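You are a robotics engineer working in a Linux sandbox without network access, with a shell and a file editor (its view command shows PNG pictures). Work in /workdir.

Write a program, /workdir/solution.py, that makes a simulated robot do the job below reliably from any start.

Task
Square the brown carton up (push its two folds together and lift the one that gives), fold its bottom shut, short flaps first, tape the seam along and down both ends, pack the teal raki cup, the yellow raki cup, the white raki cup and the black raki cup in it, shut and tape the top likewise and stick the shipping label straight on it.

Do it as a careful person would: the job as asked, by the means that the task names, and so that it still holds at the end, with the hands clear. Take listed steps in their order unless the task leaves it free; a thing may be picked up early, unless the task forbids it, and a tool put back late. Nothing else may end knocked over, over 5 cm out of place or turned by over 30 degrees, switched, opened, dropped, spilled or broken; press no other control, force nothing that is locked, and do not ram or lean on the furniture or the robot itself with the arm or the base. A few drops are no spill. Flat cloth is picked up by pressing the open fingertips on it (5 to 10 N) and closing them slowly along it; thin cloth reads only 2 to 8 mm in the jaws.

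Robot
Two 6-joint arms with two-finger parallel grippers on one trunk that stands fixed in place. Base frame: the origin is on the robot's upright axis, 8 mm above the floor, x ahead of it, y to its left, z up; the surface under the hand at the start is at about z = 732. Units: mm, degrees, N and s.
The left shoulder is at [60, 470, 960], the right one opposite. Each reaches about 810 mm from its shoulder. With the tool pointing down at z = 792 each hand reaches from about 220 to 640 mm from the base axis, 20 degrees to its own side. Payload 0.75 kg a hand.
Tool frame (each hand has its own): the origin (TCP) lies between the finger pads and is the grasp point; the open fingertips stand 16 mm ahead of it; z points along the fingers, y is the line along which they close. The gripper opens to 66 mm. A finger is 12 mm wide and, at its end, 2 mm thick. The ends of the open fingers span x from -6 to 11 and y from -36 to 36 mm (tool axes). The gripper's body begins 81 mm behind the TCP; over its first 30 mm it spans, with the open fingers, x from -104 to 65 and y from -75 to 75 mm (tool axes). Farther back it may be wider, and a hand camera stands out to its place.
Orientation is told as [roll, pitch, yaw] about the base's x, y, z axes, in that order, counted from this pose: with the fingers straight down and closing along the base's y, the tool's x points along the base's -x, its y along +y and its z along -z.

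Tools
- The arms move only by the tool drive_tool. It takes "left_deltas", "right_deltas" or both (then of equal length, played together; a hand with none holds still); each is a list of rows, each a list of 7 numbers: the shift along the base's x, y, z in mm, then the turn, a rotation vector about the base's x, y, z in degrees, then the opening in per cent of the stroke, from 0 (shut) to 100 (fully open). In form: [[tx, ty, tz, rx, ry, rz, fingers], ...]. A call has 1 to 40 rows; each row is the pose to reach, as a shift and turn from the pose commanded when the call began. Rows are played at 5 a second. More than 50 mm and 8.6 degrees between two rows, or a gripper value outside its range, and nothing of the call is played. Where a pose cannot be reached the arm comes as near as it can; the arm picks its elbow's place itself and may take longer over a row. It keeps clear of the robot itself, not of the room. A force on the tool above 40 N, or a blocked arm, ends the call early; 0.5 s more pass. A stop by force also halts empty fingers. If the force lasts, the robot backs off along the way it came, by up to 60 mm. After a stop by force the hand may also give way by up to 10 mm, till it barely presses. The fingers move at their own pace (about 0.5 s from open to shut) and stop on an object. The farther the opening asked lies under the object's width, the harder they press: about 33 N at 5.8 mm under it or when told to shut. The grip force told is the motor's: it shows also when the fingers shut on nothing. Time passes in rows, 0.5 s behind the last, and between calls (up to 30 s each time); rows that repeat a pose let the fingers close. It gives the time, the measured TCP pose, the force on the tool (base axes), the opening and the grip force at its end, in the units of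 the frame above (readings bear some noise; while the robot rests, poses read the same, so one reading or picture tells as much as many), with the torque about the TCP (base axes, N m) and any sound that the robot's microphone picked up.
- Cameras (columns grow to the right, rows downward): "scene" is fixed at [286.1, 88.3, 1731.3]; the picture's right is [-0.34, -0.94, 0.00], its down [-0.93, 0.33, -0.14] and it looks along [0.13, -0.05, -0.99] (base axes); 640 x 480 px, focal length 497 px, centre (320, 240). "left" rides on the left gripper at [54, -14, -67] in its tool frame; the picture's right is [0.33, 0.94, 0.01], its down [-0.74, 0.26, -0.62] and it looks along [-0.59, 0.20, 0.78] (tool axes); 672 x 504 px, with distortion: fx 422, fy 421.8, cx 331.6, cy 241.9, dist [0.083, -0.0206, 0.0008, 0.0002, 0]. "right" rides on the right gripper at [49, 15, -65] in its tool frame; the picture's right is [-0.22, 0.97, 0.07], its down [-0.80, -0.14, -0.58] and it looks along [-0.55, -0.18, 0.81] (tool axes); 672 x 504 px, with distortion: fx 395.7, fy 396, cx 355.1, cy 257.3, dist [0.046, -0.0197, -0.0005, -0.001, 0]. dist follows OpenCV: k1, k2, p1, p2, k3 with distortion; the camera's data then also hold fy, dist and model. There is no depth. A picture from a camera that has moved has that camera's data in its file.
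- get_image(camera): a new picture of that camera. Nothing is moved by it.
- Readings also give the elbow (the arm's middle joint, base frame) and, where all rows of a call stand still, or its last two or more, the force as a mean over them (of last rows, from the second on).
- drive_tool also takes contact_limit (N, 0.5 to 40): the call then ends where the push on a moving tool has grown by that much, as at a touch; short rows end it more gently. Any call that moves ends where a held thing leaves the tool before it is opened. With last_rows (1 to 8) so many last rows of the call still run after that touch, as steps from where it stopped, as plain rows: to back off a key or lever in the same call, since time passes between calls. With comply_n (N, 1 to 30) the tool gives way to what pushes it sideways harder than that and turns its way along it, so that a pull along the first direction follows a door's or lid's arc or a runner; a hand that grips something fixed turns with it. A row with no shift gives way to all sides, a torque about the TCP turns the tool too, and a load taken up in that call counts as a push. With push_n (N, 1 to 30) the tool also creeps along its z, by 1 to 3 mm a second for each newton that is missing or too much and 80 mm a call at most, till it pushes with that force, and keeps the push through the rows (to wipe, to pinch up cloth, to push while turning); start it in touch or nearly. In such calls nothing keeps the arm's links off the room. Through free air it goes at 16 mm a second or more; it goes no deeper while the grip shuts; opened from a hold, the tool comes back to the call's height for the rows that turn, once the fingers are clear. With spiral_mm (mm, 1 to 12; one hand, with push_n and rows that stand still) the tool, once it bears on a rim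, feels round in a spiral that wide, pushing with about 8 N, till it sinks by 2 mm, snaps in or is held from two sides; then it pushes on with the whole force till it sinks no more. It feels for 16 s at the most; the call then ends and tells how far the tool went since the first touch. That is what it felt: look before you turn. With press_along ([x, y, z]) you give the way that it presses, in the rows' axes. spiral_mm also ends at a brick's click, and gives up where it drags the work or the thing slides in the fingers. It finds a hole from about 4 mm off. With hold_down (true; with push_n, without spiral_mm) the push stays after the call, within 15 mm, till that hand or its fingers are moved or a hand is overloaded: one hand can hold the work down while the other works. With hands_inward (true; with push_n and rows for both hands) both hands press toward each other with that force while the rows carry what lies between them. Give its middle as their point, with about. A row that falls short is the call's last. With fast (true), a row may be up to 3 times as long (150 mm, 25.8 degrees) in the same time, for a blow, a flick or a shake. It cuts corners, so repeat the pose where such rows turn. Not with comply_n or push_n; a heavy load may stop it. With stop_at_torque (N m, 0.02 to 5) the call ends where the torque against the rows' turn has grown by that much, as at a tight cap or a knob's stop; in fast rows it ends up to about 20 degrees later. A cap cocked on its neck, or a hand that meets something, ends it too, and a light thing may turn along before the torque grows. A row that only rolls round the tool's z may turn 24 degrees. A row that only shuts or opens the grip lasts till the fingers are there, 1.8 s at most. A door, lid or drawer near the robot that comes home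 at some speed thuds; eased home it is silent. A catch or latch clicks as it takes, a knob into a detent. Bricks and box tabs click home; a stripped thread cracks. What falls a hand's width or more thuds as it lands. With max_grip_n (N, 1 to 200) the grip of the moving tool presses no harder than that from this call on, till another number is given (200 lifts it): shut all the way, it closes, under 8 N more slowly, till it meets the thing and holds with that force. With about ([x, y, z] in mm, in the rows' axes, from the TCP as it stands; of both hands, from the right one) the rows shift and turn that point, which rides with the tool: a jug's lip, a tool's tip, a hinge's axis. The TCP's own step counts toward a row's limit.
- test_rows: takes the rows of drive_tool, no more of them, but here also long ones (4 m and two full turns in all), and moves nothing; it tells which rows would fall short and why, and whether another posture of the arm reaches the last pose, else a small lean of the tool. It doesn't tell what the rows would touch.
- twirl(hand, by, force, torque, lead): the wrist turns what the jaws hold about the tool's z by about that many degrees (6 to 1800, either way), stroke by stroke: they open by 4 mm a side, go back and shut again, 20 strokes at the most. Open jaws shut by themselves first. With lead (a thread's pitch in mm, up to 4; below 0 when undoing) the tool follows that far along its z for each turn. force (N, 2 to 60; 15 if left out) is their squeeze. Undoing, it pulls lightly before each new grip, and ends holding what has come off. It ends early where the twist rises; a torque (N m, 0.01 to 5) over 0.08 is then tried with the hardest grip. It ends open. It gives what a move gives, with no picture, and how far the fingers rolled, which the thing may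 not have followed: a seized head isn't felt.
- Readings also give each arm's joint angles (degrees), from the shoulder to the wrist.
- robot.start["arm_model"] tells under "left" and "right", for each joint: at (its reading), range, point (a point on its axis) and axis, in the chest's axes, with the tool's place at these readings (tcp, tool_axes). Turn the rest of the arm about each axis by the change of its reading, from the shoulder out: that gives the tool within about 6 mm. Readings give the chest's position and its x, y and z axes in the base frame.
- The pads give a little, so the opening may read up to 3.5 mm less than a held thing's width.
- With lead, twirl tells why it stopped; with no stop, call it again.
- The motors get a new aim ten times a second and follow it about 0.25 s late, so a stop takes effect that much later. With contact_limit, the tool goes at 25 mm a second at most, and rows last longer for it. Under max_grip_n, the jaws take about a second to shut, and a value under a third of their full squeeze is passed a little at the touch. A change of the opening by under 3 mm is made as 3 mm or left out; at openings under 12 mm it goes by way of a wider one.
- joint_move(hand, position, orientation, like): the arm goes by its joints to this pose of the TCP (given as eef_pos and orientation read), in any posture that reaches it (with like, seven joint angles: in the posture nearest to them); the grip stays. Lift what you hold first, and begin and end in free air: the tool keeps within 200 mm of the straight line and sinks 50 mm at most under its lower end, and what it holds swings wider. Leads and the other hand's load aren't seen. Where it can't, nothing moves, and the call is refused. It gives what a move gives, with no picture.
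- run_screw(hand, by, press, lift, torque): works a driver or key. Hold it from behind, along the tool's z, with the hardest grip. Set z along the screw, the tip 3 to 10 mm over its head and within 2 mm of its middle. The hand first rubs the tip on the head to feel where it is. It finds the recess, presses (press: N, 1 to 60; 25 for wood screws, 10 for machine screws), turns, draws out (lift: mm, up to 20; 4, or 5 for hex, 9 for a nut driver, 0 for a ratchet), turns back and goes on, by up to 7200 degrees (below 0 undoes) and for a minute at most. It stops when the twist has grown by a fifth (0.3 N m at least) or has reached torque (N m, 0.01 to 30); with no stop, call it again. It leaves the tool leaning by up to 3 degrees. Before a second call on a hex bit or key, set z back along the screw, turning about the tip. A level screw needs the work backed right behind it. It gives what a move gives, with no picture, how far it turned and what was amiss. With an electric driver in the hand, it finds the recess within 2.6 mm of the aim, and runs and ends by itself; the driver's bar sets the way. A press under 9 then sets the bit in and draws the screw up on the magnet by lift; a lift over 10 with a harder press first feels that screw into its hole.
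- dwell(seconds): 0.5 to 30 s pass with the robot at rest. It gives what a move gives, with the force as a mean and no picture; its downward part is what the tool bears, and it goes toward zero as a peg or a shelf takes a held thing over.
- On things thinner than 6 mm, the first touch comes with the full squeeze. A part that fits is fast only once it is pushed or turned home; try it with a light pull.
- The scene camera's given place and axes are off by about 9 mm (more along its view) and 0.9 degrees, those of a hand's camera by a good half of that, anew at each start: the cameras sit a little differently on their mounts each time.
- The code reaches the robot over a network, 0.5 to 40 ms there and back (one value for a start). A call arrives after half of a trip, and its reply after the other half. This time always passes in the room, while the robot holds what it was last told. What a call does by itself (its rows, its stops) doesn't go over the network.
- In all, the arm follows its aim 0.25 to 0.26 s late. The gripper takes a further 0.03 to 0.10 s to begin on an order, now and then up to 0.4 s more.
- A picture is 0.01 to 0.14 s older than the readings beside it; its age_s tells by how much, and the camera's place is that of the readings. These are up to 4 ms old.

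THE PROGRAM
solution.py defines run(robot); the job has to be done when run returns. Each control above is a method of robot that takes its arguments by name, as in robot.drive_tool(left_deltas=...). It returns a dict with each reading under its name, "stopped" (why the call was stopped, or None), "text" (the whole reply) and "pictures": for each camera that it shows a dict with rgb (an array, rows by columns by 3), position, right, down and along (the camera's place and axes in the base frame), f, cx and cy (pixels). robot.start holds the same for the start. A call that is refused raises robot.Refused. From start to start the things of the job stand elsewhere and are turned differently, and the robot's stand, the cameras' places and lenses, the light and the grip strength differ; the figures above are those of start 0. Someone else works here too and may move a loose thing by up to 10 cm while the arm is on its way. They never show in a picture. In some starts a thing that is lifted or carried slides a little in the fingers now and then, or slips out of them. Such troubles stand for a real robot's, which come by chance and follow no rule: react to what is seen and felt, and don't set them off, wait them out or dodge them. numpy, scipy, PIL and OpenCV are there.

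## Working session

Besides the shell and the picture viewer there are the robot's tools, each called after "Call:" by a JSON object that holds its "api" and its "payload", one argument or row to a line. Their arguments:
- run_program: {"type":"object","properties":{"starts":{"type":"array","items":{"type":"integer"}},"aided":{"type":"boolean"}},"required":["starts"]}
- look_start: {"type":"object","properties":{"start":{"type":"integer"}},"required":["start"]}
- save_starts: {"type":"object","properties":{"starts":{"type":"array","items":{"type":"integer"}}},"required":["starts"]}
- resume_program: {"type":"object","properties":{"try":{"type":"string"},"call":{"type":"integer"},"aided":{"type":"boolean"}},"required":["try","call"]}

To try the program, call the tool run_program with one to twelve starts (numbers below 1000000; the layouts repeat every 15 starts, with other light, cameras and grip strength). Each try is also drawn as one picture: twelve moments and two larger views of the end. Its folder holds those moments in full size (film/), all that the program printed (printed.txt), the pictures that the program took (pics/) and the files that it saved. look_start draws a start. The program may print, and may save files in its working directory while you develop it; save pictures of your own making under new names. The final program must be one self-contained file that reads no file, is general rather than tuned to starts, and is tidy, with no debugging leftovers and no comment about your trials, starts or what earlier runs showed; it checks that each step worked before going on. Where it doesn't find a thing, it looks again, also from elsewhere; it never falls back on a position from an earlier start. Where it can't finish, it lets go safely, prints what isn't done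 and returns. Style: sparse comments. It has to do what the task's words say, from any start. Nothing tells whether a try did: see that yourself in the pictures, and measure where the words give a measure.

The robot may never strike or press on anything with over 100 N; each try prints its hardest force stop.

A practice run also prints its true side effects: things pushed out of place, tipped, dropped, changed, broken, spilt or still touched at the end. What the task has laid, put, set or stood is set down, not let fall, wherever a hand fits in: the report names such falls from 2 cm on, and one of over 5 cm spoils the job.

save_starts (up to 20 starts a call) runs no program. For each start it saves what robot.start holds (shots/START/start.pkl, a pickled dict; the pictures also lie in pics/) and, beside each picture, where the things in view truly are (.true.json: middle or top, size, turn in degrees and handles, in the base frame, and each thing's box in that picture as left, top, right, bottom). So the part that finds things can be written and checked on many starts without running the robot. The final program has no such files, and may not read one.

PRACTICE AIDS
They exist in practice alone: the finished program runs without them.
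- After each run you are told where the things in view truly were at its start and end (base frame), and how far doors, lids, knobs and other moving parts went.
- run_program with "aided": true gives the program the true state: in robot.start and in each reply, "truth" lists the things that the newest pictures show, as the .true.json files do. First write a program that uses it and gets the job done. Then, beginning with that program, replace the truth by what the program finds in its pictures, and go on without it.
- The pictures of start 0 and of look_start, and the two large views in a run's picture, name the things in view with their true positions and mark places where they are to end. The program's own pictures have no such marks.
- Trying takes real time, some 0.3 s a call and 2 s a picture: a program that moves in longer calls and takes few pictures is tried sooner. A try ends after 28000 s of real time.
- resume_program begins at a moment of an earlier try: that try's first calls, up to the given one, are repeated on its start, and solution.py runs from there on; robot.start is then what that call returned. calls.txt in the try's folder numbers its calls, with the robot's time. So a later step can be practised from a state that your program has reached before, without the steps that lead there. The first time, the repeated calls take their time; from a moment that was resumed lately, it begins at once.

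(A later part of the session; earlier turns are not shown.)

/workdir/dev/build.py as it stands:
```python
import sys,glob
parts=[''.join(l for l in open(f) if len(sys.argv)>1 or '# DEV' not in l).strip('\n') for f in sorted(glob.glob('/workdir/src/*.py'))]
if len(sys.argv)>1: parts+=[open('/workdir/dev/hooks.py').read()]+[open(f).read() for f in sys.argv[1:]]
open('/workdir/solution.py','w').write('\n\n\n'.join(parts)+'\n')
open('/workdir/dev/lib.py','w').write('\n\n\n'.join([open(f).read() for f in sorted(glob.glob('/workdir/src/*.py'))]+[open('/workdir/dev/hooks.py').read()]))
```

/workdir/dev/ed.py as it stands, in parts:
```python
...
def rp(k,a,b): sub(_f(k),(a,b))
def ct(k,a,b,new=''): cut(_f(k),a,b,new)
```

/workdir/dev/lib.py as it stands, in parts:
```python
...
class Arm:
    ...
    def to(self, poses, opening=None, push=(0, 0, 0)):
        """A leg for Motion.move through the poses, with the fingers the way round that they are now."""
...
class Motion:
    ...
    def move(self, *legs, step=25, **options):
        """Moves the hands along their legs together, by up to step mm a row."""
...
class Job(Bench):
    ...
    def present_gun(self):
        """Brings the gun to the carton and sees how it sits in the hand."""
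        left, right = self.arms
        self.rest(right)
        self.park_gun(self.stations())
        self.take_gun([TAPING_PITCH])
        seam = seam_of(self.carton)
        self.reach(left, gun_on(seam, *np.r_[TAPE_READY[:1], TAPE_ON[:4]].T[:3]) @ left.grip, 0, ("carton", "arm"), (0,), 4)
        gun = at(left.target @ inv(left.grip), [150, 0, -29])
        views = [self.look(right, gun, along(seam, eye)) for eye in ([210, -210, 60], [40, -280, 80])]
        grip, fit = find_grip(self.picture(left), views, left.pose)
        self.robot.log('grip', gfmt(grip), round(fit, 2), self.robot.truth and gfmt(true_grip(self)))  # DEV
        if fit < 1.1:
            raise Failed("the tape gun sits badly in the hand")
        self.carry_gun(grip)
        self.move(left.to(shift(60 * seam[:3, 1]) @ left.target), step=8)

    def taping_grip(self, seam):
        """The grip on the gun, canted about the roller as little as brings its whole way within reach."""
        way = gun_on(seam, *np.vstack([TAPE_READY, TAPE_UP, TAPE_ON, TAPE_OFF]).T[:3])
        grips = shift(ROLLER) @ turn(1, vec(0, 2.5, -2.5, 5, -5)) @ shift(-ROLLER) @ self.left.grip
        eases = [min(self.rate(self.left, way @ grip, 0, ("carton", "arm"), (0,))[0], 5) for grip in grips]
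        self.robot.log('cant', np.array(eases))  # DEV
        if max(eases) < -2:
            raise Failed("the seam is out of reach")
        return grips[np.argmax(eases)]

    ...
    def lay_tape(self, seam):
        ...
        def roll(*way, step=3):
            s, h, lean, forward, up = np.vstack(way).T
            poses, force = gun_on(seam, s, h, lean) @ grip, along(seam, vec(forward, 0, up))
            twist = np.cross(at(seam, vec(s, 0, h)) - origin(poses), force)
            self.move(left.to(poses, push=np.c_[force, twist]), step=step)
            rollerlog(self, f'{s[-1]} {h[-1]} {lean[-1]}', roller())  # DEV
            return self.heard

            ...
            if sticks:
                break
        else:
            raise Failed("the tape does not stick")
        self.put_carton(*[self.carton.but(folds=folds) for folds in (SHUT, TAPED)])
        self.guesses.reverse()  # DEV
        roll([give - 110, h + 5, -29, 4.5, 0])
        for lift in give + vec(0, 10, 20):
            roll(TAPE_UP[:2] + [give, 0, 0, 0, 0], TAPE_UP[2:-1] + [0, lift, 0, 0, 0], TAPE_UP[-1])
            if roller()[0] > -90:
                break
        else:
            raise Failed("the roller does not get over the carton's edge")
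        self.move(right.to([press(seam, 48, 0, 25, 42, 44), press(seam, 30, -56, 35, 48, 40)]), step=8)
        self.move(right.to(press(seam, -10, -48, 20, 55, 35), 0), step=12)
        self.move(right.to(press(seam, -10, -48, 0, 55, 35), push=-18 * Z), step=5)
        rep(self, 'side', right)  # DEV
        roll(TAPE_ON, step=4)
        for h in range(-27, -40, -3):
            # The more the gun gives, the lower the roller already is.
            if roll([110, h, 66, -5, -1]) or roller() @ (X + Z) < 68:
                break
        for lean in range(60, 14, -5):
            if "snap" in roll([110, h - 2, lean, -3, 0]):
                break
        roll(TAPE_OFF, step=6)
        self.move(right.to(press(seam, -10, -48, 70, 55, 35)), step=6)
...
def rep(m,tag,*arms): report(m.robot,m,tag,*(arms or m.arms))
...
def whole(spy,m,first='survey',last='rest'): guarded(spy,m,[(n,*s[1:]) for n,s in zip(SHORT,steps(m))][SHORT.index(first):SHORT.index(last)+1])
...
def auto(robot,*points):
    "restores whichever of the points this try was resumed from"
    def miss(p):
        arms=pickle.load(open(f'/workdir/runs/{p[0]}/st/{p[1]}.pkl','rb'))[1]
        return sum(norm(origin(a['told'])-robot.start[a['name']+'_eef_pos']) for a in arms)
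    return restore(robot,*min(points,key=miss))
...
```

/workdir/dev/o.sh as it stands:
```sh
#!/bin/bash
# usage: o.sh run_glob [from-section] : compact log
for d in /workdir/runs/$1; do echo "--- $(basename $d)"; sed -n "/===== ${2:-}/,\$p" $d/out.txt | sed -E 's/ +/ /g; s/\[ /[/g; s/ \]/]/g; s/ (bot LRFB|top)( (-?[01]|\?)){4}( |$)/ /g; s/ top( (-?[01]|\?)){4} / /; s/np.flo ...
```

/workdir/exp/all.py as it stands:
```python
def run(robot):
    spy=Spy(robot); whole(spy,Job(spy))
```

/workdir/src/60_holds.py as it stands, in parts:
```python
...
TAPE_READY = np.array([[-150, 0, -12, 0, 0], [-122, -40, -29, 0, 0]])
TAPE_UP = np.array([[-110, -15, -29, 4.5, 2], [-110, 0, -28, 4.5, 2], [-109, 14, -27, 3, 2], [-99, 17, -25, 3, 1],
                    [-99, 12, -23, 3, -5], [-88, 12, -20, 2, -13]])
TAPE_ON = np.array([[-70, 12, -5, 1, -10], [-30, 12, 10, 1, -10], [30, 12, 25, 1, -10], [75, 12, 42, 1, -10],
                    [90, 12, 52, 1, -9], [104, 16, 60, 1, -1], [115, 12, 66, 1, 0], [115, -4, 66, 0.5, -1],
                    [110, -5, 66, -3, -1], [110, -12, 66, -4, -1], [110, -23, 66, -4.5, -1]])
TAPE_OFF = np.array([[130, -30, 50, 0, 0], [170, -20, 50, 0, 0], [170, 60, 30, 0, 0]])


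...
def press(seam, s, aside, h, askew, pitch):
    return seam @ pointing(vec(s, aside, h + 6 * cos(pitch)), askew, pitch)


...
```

```bash
cd /workdir && python - <<'E'
import sys; sys.path.insert(0,'dev')
from ed import *
ct('60','TAPE_UP =','TAPE_OFF =','''TAPE_UP = np.array([[-110, -15, -29, 4.5, 2], [-110, 0, -28, 4.5, 2], [-109, 14, -27, 3, 2], [-99, 17, -25, 3, 1],
                    [-97, 12, -23, 3, -5], [-92, 12, -22, 3, -8], [-89, 12, -20, 2.5, -13]])
TAPE_ALONG = np.array([[-70, 12, -5, 1, -10], [-30, 12, 10, 1, -10], [30, 12, 25, 1, -10], [75, 12, 42, 1, -10],
                       [90, 12, 52, 1, -9], [104, 16, 60, 1, -1]])
TAPE_DOWN = np.array([[115, 12, 66, 1, 0], [115, -4, 66, 0.5, -1], [110, -5, 66, -3, -1], [110, -12, 66, -4, -1],
                      [110, -23, 66, -4.5, -1]])
''')
rp('80','np.r_[TAPE_READY[:1], TAPE_ON[:4]]','np.r_[TAPE_READY[:1], TAPE_ALONG[:4]]')
rp('80','[TAPE_READY, TAPE_UP, TAPE_ON, TAPE_OFF]','[TAPE_READY, TAPE_UP, TAPE_ALONG, TAPE_DOWN, TAPE_OFF]')
rp('80','TAPE_UP[2:-1] + [0, lift, 0, 0, 0], TAPE_UP[-1])','TAPE_UP[2:4] + [0, lift, 0, 0, 0], TAPE_UP[4:])')
rp('80','''        self.move(right.to(press(seam, -10, -48, 0, 55, 35), push=-18 * Z), step=5)
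        rep(self, 'side', right)  # DEV
        roll(TAPE_ON, step=4)
''','''        roll(TAPE_ALONG, step=4)
        # Under the weight of both hands at once, the carton would sway on its open flaps.
        self.move(right.to(press(seam, -10, -48, 0, 55, 35), push=-17 * Z), step=5)
        rep(self, 'side', right)  # DEV
        roll(TAPE_DOWN, step=4)
''')
E
sed -n 10,22p src/60_holds.py; cat dev/ed.py | head -30
cat > exp/x.py <<'E'
def run(robot):
    spy,m=auto(robot,('106_start94',355))
    whole(spy,m,'tape','tape')
E
python dev/build.py exp/x.py
```

```text
# The roller's way: along the seam, above the top, the gun's lean, its push along and up.
TAPE_READY = np.array([[-150, 0, -12, 0, 0], [-122, -40, -29, 0, 0]])
TAPE_UP = np.array([[-110, -15, -29, 4.5, 2], [-110, 0, -28, 4.5, 2], [-109, 14, -27, 3, 2], [-99, 17, -25, 3, 1],
                    [-97, 12, -23, 3, -5], [-92, 12, -22, 3, -8], [-89, 12, -20, 2.5, -13]])
TAPE_ALONG = np.array([[-70, 12, -5, 1, -10], [-30, 12, 10, 1, -10], [30, 12, 25, 1, -10], [75, 12, 42, 1, -10],
                       [90, 12, 52, 1, -9], [104, 16, 60, 1, -1]])
TAPE_DOWN = np.array([[115, 12, 66, 1, 0], [115, -4, 66, 0.5, -1], [110, -5, 66, -3, -1], [110, -12, 66, -4, -1],
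                      [110, -23, 66, -4.5, -1]])
TAPE_OFF = np.array([[130, -30, 50, 0, 0], [170, -20, 50, 0, 0], [170, 60, 30, 0, 0]])


# The way of the fingertips that hold the label: along it from its middle, above it, their pitch.
LABEL_PEEL = np.array([[-78, 40], [-70, 0], [-43, 0], [-45, 3], [-60, 10], [-85, 30], [-100, 70], [-100, 110]])
def sub(p,*pairs):
    p='/workdir/'+p; s=open(p).read()
    for a,b in pairs:
        assert a in s,(p,a); s=s.replace(a,b)
    open(p,'w').write(s)
def cut(p,start,end,new=''):
    p='/workdir/'+p; s=open(p).read(); i=s.index(start); j=s.index(end,i+1) if end else len(s)
    open(p,'w').write(s[:i]+new+s[j:])
import glob as _g
def _f(k): return _g.glob(f'/workdir/src/{k}*')[0][9:]
def rp(k,a,b): sub(_f(k),(a,b))
def ct(k,a,b,new=''): cut(_f(k),a,b,new)
```

Call:
{"api": "resume_program", "payload": {
  "try": "106_start94",
  "call": 355,
  "aided": true
}}

```text
start 94: the program ran to its end; ended at 1259 s after 190 calls; force stops 0; side effects: none; picture: runs/114_start94/film.png
truly, at the start (base frame, mm): teal raki cup middle [313.0, -239.0, 757.0], turned 135.0 degrees; brown carton inside top [322.0, 150.0, 805.0], turned -87.0 degrees; yellow raki cup middle [393.0, -349.0, 757.0], turned -101.0 degrees; white raki cup middle [561.0, -103.0, 757.0], turned 135.0 degrees; black raki cup middle [435.0, -173.0, 757.0], turned -135.0 degrees; shipping label middle [575.0, -321.0, 807.0], turned -57.0 degrees; brown carton back bottom flap middle [289.0, 8.0, 743.0], turned to 0.0 degrees (shut 90.0, open 0.0); brown carton right wall middle [371.0, -13.0, 736.0], turned to 2.0 degrees (shut 90.0, open 0.0); brown carton back wall middle [370.0, 12.0, 743.0], turned to 178.0 degrees (shut 90.0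, open 0.0); label feeder middle [597.0, -307.0, 769.0], turned -57.0 degrees; brown carton front bottom flap middle [281.0, 148.0, 734.0], turned to 0.0 degrees (shut 90.0, open 0.0); brown carton left bottom flap middle [283.0, 173.0, 740.0], turned to 0.0 degrees (shut 90.0, open 0.0); brown carton right top flap middle [449.0, -8.0, 736.0], turned to -0.0 degrees (shut 90.0, open 0.0); brown carton left wall middle [361.0, 177.0, 740.0], turned to 2.0 degrees (shut 90.0, open 0.0); brown carton back top flap middle [451.0, 17.0, 743.0], turned to 0.0 degrees (shut 90.0, open 0.0); brown carton front top flap middle [443.0, 157.0, 734.0], turned to 0.0 degrees (shut 90.0, open 0.0)
truly, at the end (base frame, mm): brown carton middle [316.0, 125.0, 848.0], turned -128.0 degrees; teal raki cup middle [375.0, -242.0, 757.0], turned 143.0 degrees; brown carton inside top [372.0, 81.0, 888.0], turned -128.0 degrees; yellow raki cup middle [393.0, -349.0, 757.0], turned -101.0 degrees; white raki cup middle [557.0, -138.0, 757.0], turned 122.0 degrees; black raki cup middle [474.0, -220.0, 757.0], turned -128.0 degrees; shipping label middle [575.0, -321.0, 807.0], turned -57.0 degrees; brown carton left bottom flap middle [410.0, 129.0, 890.0], turned to 89.9 degrees (shut 90.0, open 0.0); brown carton right bottom flap middle [335.0, 32.0, 890.0], turned to 89.9 degrees (shut 90.0, open 0.0); brown carton left wall middle [432.0, 157.0, 848.0], turned to 89.9 degrees (shut 90.0, open 0.0); brown carton front bottom flap middle [344.0, 103.0, 894.0], turned to 90.2 degrees (shut 90.0, open 0.0); brown carton back bottom flap middle [401.0, 58.0, 894.0], turned to 90.3 degrees (shut 90.0, open 0.0); brown carton right wall middle [313.0, 4.0, 848.0], turned to 89.9 degrees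 (shut 90.0, open 0.0); brown carton back wall middle [429.0, 36.0, 848.0], turned to 90.1 degrees (shut 90.0, open 0.0); red tape gun middle [422.0, 406.0, 761.0], turned 26.0 degrees; brown carton left top flap middle [432.0, 157.0, 771.0], turned to 0.0 degrees (shut 90.0, open 0.0)
truly, parts that move: brown carton back bottom flap turns from 90 (shut) to 0 (open) degrees: 0 at the start, 0 to 90.3 on the way, 90.3 at the end; brown carton right wall turns from 90 (shut) to 0 (open) degrees: 2 at the start, 2 to 89.9 on the way, 89.9 at the end; brown carton back wall turns from 90 (shut) to 0 (open) degrees: 178 at the start, 90.1 to 178 on the way, 90.1 at the end; brown carton front bottom flap turns from 90 (shut) to 0 (open) degrees: 0 at the start, 0 to 90.3 on the way, 90.2 at the end; brown carton left bottom flap turns from 90 (shut) to 0 (open) degrees: 0 at the start, 0 to 90 on the way, 89.9 at the end; brown carton right top flap turns from 90 (shut) to 0 (open) degrees: -0 at the start, -0 to -0 on the way, -0 at the end; brown carton left wall turns from 90 (shut) to 0 (open) degrees: 2 at the start, 2 to 89.9 on the way, 89.9 at the end; brown carton back top flap turns from 90 (shut) to 0 (open) degrees: 0 at the start, -10.1 to 0 on the way, -7.6 at the end
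```

```bash
cd /workdir && dev/o.sh "114_*" tape | head -40 | cut -c1-160
```

```text
--- 114_start94
#355 ===== tape t 812.3
#360 spot gun 1 [349 355 761][0 0 23] 0.28 [0.1 0.1 0.3 0.4]
#368 spot gun 2 [350 355 761][0 0 23] 0.48 [0.7 0.6 0.3 0.2]
#372 spot gun 1 [350 354 761][0 0 24] 0.3 [0.9 -0.7 0.3 0.8]
#374 grasp tape gun left 21.7
#384 grip x54 y1 z-7 p43.5 1.71 x52 y2 z0 p47.0
#393 carton [397 80 848][0 0 -133] 89 [48 87 48 87] 0.95 off[0.1 -1.3 0.5 0 0 0.4] true 90 [48.9 86.8 48.4 86.8]
#393 cant [5 5 5 5 5]
#399 pressed top 0 ? ? -4 [338 134 848][-90 0 -134] R e[-1 0 2] F[-2 -1 15] w39
#400 -122 -40 -29 [-121 1 -40] true [-122 1 -43] lean-29 F [0 3 -4] [396 82 -134 90 90]
(rip) #401 -110 -40 -29 [-104 -4 -39] true [-111 -4 -45] lean-26 F [-3 -9 -5] [397 83 -134 90 90]
#402 -108.3349756665533 -35 -29 [-102 0 -37] true [-111 1 -45] lean-26 F [-4 -3 -7] [397 83 -134 90 90]
(rip, rip, rip) #403 -89 12 -20 [-79 -1 11] true [-73 -6 13] lean-23 F [-1 -5 7] [397 83 -134 90 90]
(rip, rip, rip) #407 >> heard: rip, rip, rip, rip
(rip, rip, rip) #408 104 16 60 [113 2 10] true [104 -9 13] lean60 F [-4 -0 -5] [397 83 -134 90 90]
#409 side top ? -0 ? -4 [339 135 848][-90 0 -134] R e[2 -1 2] F[1 1 16] w0
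(rip) #410 110 -23 66 [110 -2 -26] true [113 -22 -28] lean64 F [5 5 -3] [387 82 -131 90 90]
#411 110 -27 66 [109 -1 -31] true [112 -24 -35] lean64 F [5 5 -2] [387 82 -131 90 90]
#412 110 -30 66 [109 -1 -34] true [112 -23 -37] lean64 F [4 5 -2] [387 82 -131 90 90]
#413 110 -33 66 [109 -1 -38] true [112 -22 -41] lean63 F [4 6 -3] [387 82 -131 90 90]
#414 110 -36 66 [109 -1 -40] true [112 -23 -43] lean63 F [4 6 -2] [387 82 -131 90 90]
#415 110 -39 66 [109 -2 -43] true [113 -22 -48] lean63 F [5 4 -2] [387 82 -131 90 90]
#416 110 -41 60 [108 -1 -44] true [112 -24 -48] lean57 F [7 2 -5] [387 82 -131 90 90]
#417 110 -41 55 [108 0 -43] true [111 -24 -46] lean53 F [5 2 -4] [387 82 -131 90 90]
#418 110 -41 50 [107 1 -44] true [112 -22 -47] lean47 F [6 2 -4] [387 82 -131 90 90]
#419 110 -41 45 [106 -0 -43] true [113 -22 -47] lean42 F [6 1 -5] [387 82 -131 90 90]
(snap) #420 110 -41 40 [107 -1 -42] true [114 -24 -46] lean38 F [4 1 -5] [386 82 -131 90 90]
#421 170 60 30 [172 2 60] true [178 -25 57] lean28 F [0 1 -5] [386 82 -131 90 90]
#428 laid 0 [-2.4 0.2 0.3]
#446 carton [388 80 848][0 0 -131] 90 [90 90 90 90] 0.93 off[0.8 -2.2 0.5 -0.1 -0.1 0.4] true 90 [90.2 89.9 90.3 89.9]
#446 red [140, 138, 137, 122, 119, 100]
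#446 RETRY the tape does not lie all along the seam ['tape2112']
#464 carton [387 81 848][0 0 -131] 90 [90 90 90 90] 0.93 off[0.2 -0.9 0.5 -0.1 -0.1 0.3] true 90 [90.2 89.9 90.3 89.9]
#469 spot gun 1 [349 352 761][0 0 25] 0.3 [-0.5 -0.4 0.3 0.5]
#471 grasp tape gun left 21.8
#484 grip x52 y2 z-5 p42.5 1.78 x49 y2 z-0 p46.5
#493 carton [387 80 848][0 0 -131] 90 [90 90 90 90] 0.94 off[-0.3 -1.5 0.6 -0 -0.1 0.6] true 90 [90.2 89.9 90.3 89.9]
#493 cant [5 5 5 5 5]
#499 pressed top ? -0 ? -8 [327 135 848][-90 0 -131] R e[-1 0 2] F[-2 -2 14] w38
```

```bash
cd /workdir && python - <<'E'
import sys; sys.path.insert(0,'dev')
from ed import *
rp('80','''        self.move(right.to(press(seam, -10, -48, 0, 55, 35), push=-17 * Z), step=5)
''','''        self.move(right.to(press(seam, 0, 0, 12, 48, 40)), step=10)
        self.move(right.to(press(seam, 0, 0, 0, 48, 40), push=-19 * Z), step=5)
''')
rp('80','''press(seam, -10, -48, 70, 55, 35)''','''press(seam, 0, 0, 70, 48, 40)''')
E
python dev/build.py exp/x.py
```

```text
(no output)
```

Call:
{"api": "resume_program", "payload": {
  "try": "106_start94",
  "call": 355,
  "aided": true
}}

```text
start 94: the program ran to its end; ended at 1020 s after 84 calls; force stops 0; side effects: none; picture: runs/115_start94/film.png
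truly, at the start (base frame, mm): teal raki cup middle [313.0, -239.0, 757.0], turned 135.0 degrees; brown carton inside top [322.0, 150.0, 805.0], turned -87.0 degrees; yellow raki cup middle [393.0, -349.0, 757.0], turned -101.0 degrees; white raki cup middle [561.0, -103.0, 757.0], turned 135.0 degrees; black raki cup middle [435.0, -173.0, 757.0], turned -135.0 degrees; shipping label middle [575.0, -321.0, 807.0], turned -57.0 degrees; brown carton back bottom flap middle [289.0, 8.0, 743.0], turned to 0.0 degrees (shut 90.0, open 0.0); brown carton right wall middle [371.0, -13.0, 736.0], turned to 2.0 degrees (shut 90.0, open 0.0); brown carton back wall middle [370.0, 12.0, 743.0], turned to 178.0 degrees (shut 90.0, open 0.0); label feeder middle [597.0, -307.0, 769.0], turned -57.0 degrees; brown carton front bottom flap middle [281.0, 148.0, 734.0], turned to 0.0 degrees (shut 90.0, open 0.0); brown carton left bottom flap middle [283.0, 173.0, 740.0], turned to 0.0 degrees (shut 90.0, open 0.0); brown carton right top flap middle [449.0, -8.0, 736.0], turned to -0.0 degrees (shut 90.0, open 0.0); brown carton left wall middle [361.0, 177.0, 740.0], turned to 2.0 degrees (shut 90.0, open 0.0); brown carton back top flap middle [451.0, 17.0, 743.0], turned to 0.0 degrees (shut 90.0, open 0.0); brown carton front top flap middle [443.0, 157.0, 734.0], turned to 0.0 degrees (shut 90.0, open 0.0)
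truly, at the end (base frame, mm): brown carton middle [339.0, 134.0, 848.0], turned -134.0 degrees; teal raki cup middle [375.0, -242.0, 757.0], turned 143.0 degrees; brown carton inside top [391.0, 85.0, 888.0], turned -134.0 degrees; yellow raki cup middle [393.0, -349.0, 757.0], turned -101.0 degrees; white raki cup middle [557.0, -138.0, 757.0], turned 122.0 degrees; black raki cup middle [474.0, -220.0, 757.0], turned -128.0 degrees; shipping label middle [575.0, -321.0, 807.0], turned -57.0 degrees; brown carton left bottom flap middle [433.0, 129.0, 890.0], turned to 90.0 degrees (shut 90.0, open 0.0); brown carton front bottom flap middle [365.0, 110.0, 894.0], turned to 90.2 degrees (shut 90.0, open 0.0); brown carton right bottom flap middle [349.0, 40.0, 890.0], turned to 90.0 degrees (shut 90.0, open 0.0); brown carton left wall middle [458.0, 155.0, 848.0], turned to 89.7 degrees (shut 90.0, open 0.0); brown carton back bottom flap middle [417.0, 60.0, 894.0], turned to 90.3 degrees (shut 90.0, open 0.0); brown carton right wall middle [324.0, 15.0, 848.0], turned to 89.7 degrees (shut 90.0, open 0.0); brown carton back wall middle [443.0, 35.0, 848.0], turned to 90.3 degrees (shut 90.0, open 0.0); red tape gun middle [434.0, 411.0, 761.0], turned 24.0 degrees; brown carton left top flap middle [458.0, 155.0, 771.0], turned to 0.0 degrees (shut 90.0, open 0.0)
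truly, parts that move: brown carton back bottom flap turns from 90 (shut) to 0 (open) degrees: 0 at the start, 0 to 90.4 on the way, 90.3 at the end; brown carton right wall turns from 90 (shut) to 0 (open) degrees: 2 at the start, 2 to 89.9 on the way, 89.7 at the end; brown carton back wall turns from 90 (shut) to 0 (open) degrees: 178 at the start, 90.1 to 178 on the way, 90.3 at the end; brown carton front bottom flap turns from 90 (shut) to 0 (open) degrees: 0 at the start, 0 to 90.3 on the way, 90.2 at the end; brown carton left bottom flap turns from 90 (shut) to 0 (open) degrees: 0 at the start, 0 to 90 on the way, 90 at the end; brown carton right top flap turns from 90 (shut) to 0 (open) degrees: -0 at the start, -0 to -0 on the way, -0 at the end; brown carton left wall turns from 90 (shut) to 0 (open) degrees: 2 at the start, 2 to 89.7 on the way, 89.7 at the end; brown carton back top flap turns from 90 (shut) to 0 (open) degrees: 0 at the start, -5.2 to 0 on the way, -5.2 at the end
```

```bash
cd /workdir && dev/o.sh "115_*" tape | head -34 | cut -c1-160
```

```text
--- 115_start94
#355 ===== tape t 812.3
#360 spot gun 1 [349 355 761][0 0 23] 0.28 [0.1 0.1 0.3 0.4]
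#367 spot gun 2 [350 355 761][0 0 23] 0.48 [0.6 0.4 0.3 0.3]
#371 spot gun 1 [350 354 761][0 0 24] 0.3 [0.6 -0.7 0.3 0.7]
#373 grasp tape gun left 21.7
#383 grip x54 y1 z-6 p42.6 1.75 x51 y2 z-0 p46.6
#392 carton [397 80 848][0 0 -133] 89 [48 87 48 87] 0.94 off[0 -1.3 0.5 0 0 0.5] true 90 [48.9 86.8 48.4 86.8]
#392 cant [5 5 5 5 5]
#398 pressed top 0 ? ? -5 [337 134 848][-90 0 -134] R e[-1 0 2] F[-1 -1 15] w39
#399 -122 -40 -29 [-122 2 -42] true [-123 5 -45] lean-28 F [0 4 -5] [395 82 -134 90 90]
(rip) #400 -110 -40 -29 [-105 -4 -39] true [-110 -0 -45] lean-26 F [-4 -8 -4] [396 83 -134 90 90]
#401 -109.45114800434428 -35 -29 [-104 -2 -37] true [-111 1 -45] lean-25 F [-2 -3 -6] [396 83 -134 90 90]
(rip, rip, rip, rip) #402 -89 12 -20 [-78 -1 11] true [-70 -4 14] lean-23 F [-1 -4 7] [396 83 -134 90 90]
(rip, rip, rip) #406 >> heard: rip, rip, rip, rip
(rip, rip) #407 104 16 60 [113 2 11] true [104 -4 12] lean60 F [-3 0 -5] [396 84 -133 90 90]
#409 side top ? -0 ? -5 [338 135 848][-90 0 -134] R e[1 1 2] F[1 2 17] w0
(rip) #410 110 -23 66 [114 -1 -27] true [113 -5 -35] lean62 F [5 6 -2] [396 84 -133 90 90]
(rip) #411 110 -27 66 [113 -2 -32] true [112 -7 -41] lean62 F [5 5 -3] [396 84 -133 90 90]
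#412 110 -29 60 [112 0 -31] true [111 -5 -39] lean56 F [8 2 -4] [396 84 -133 90 90]
#413 110 -29 55 [111 -0 -31] true [113 -9 -39] lean50 F [6 2 -5] [396 84 -133 90 90]
#414 110 -29 50 [110 -0 -31] true [112 -7 -39] lean46 F [7 2 -5] [396 84 -133 90 90]
(snap) #415 110 -29 45 [109 -1 -32] true [112 -6 -39] lean41 F [7 2 -4] [396 84 -134 90 90]
#416 170 60 30 [172 1 59] true [162 -11 47] lean29 F [-0 0 -5] [396 84 -134 90 90]
#423 laid 0 [-0.7 0.6 -0.7]
#439 carton [397 81 848][0 0 -133] 89 [90 90 90 90] 0.93 off[0.6 -2.5 0.5 -0.1 0 0.6] true 90 [90.2 90 90.3 90]
#439 red [136, 135, 134, 121, 118, 119, 124, 124, 128, 130, 130, 127, 126, 126, 124, 125, 124]
#439 END t 1019.6 cpu 15
```

```bash
cd /workdir; cat dev/d.sh; cd dev && (timeout 560 python sim.py 'range(15,23)' > /tmp/s1.txt 2>&1 & timeout 560 python sim.py 'range(23,30)' > /tmp/s2.txt 2>&1; wait); ./d.sh | cut -c1-220
```

```text
#!/bin/bash
# digest of dry runs
cat ${@:-/tmp/s1.txt /tmp/s2.txt} | python3 -c "
import sys,re
b=[];n=0
for l in sys.stdin:
    l=re.sub(r' +',' ',l.strip())
    if l.startswith('layout'):
        n+=1
        if b: print(' '.join(l.split()[1:3]),' ; '.join(b)[:420])
        b=[]
    else:
        l=re.sub(r'^\d+ ','',l).replace(\"'\",'').replace(', reach502, choose29, choose396','').replace('hand has no room to work','room'); l=re.sub(r'(?<=[a-z>_]{4})\d{2,}','',l).replace(', reach, choose, choose','')
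        if l.startswith('FAILED'): l='FAILED'
        if l not in b: b.append(l)
print(n,'runs')"
15 runs
```

```bash
cd /workdir && python dev/build.py exp/all.py && cat dev/s.sh dev/k.sh
```

```text
#!/bin/bash
# one line per try: last section, failure, stops
for d in /workdir/runs/$1; do echo "$(basename $d): $(grep ===== $d/out.txt | tail -1 | cut -d' ' -f1,3) $(grep -E 'FAILED|RETRY' $d/out.txt | cut -c1-260) $(grep END $d/out.txt)"; grep '>>' $d/out.txt | grep -vE '>> heard: (rip|snap|, )*$' | cut -c1-170 | head -${2:-4}; grep -A30 Traceback $d/printed.txt | tail -4; done
#!/bin/bash
# key figures per try
for d in /workdir/runs/$1; do echo -n "$(basename $d | cut -d_ -f2): "; sed -E 's/ +/ /g; s/\[ /[/g; s/\.( |\])/\1/g; s/\.0 / /g' $d/out.txt | python3 -c "
import sys,re
o=[]
for l in sys.stdin:
    l=l.strip(); w=l.split()
    if len(w)<3: continue
    if w[1]=='crack': o.append('crack'+w[-1])
    if w[1]=='grip': o.append('|'+w[5]+'/'+w[-1]+' f'+w[6])
    if re.search(r'^#\d+ (-110 -\d+ -29|110 -30 66)',l): k=re.search(r'true (\[[^]]*\])',l)[1]; o[-1:]=[k] if o[-1].startswith('[-') and k[1]=='-' else o[-1:]+[k]
    if w[1]=='red': v=eval(l[l.index('['):]); o.append(f'red{min(v)}/{len(v)}')
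    if w[1]=='over': o.append('|'+' '.join(w[2:7]))
    if w[1]=='label' and '[' in l: o.append(l[l.index('['):])
print(*o)"; done
```

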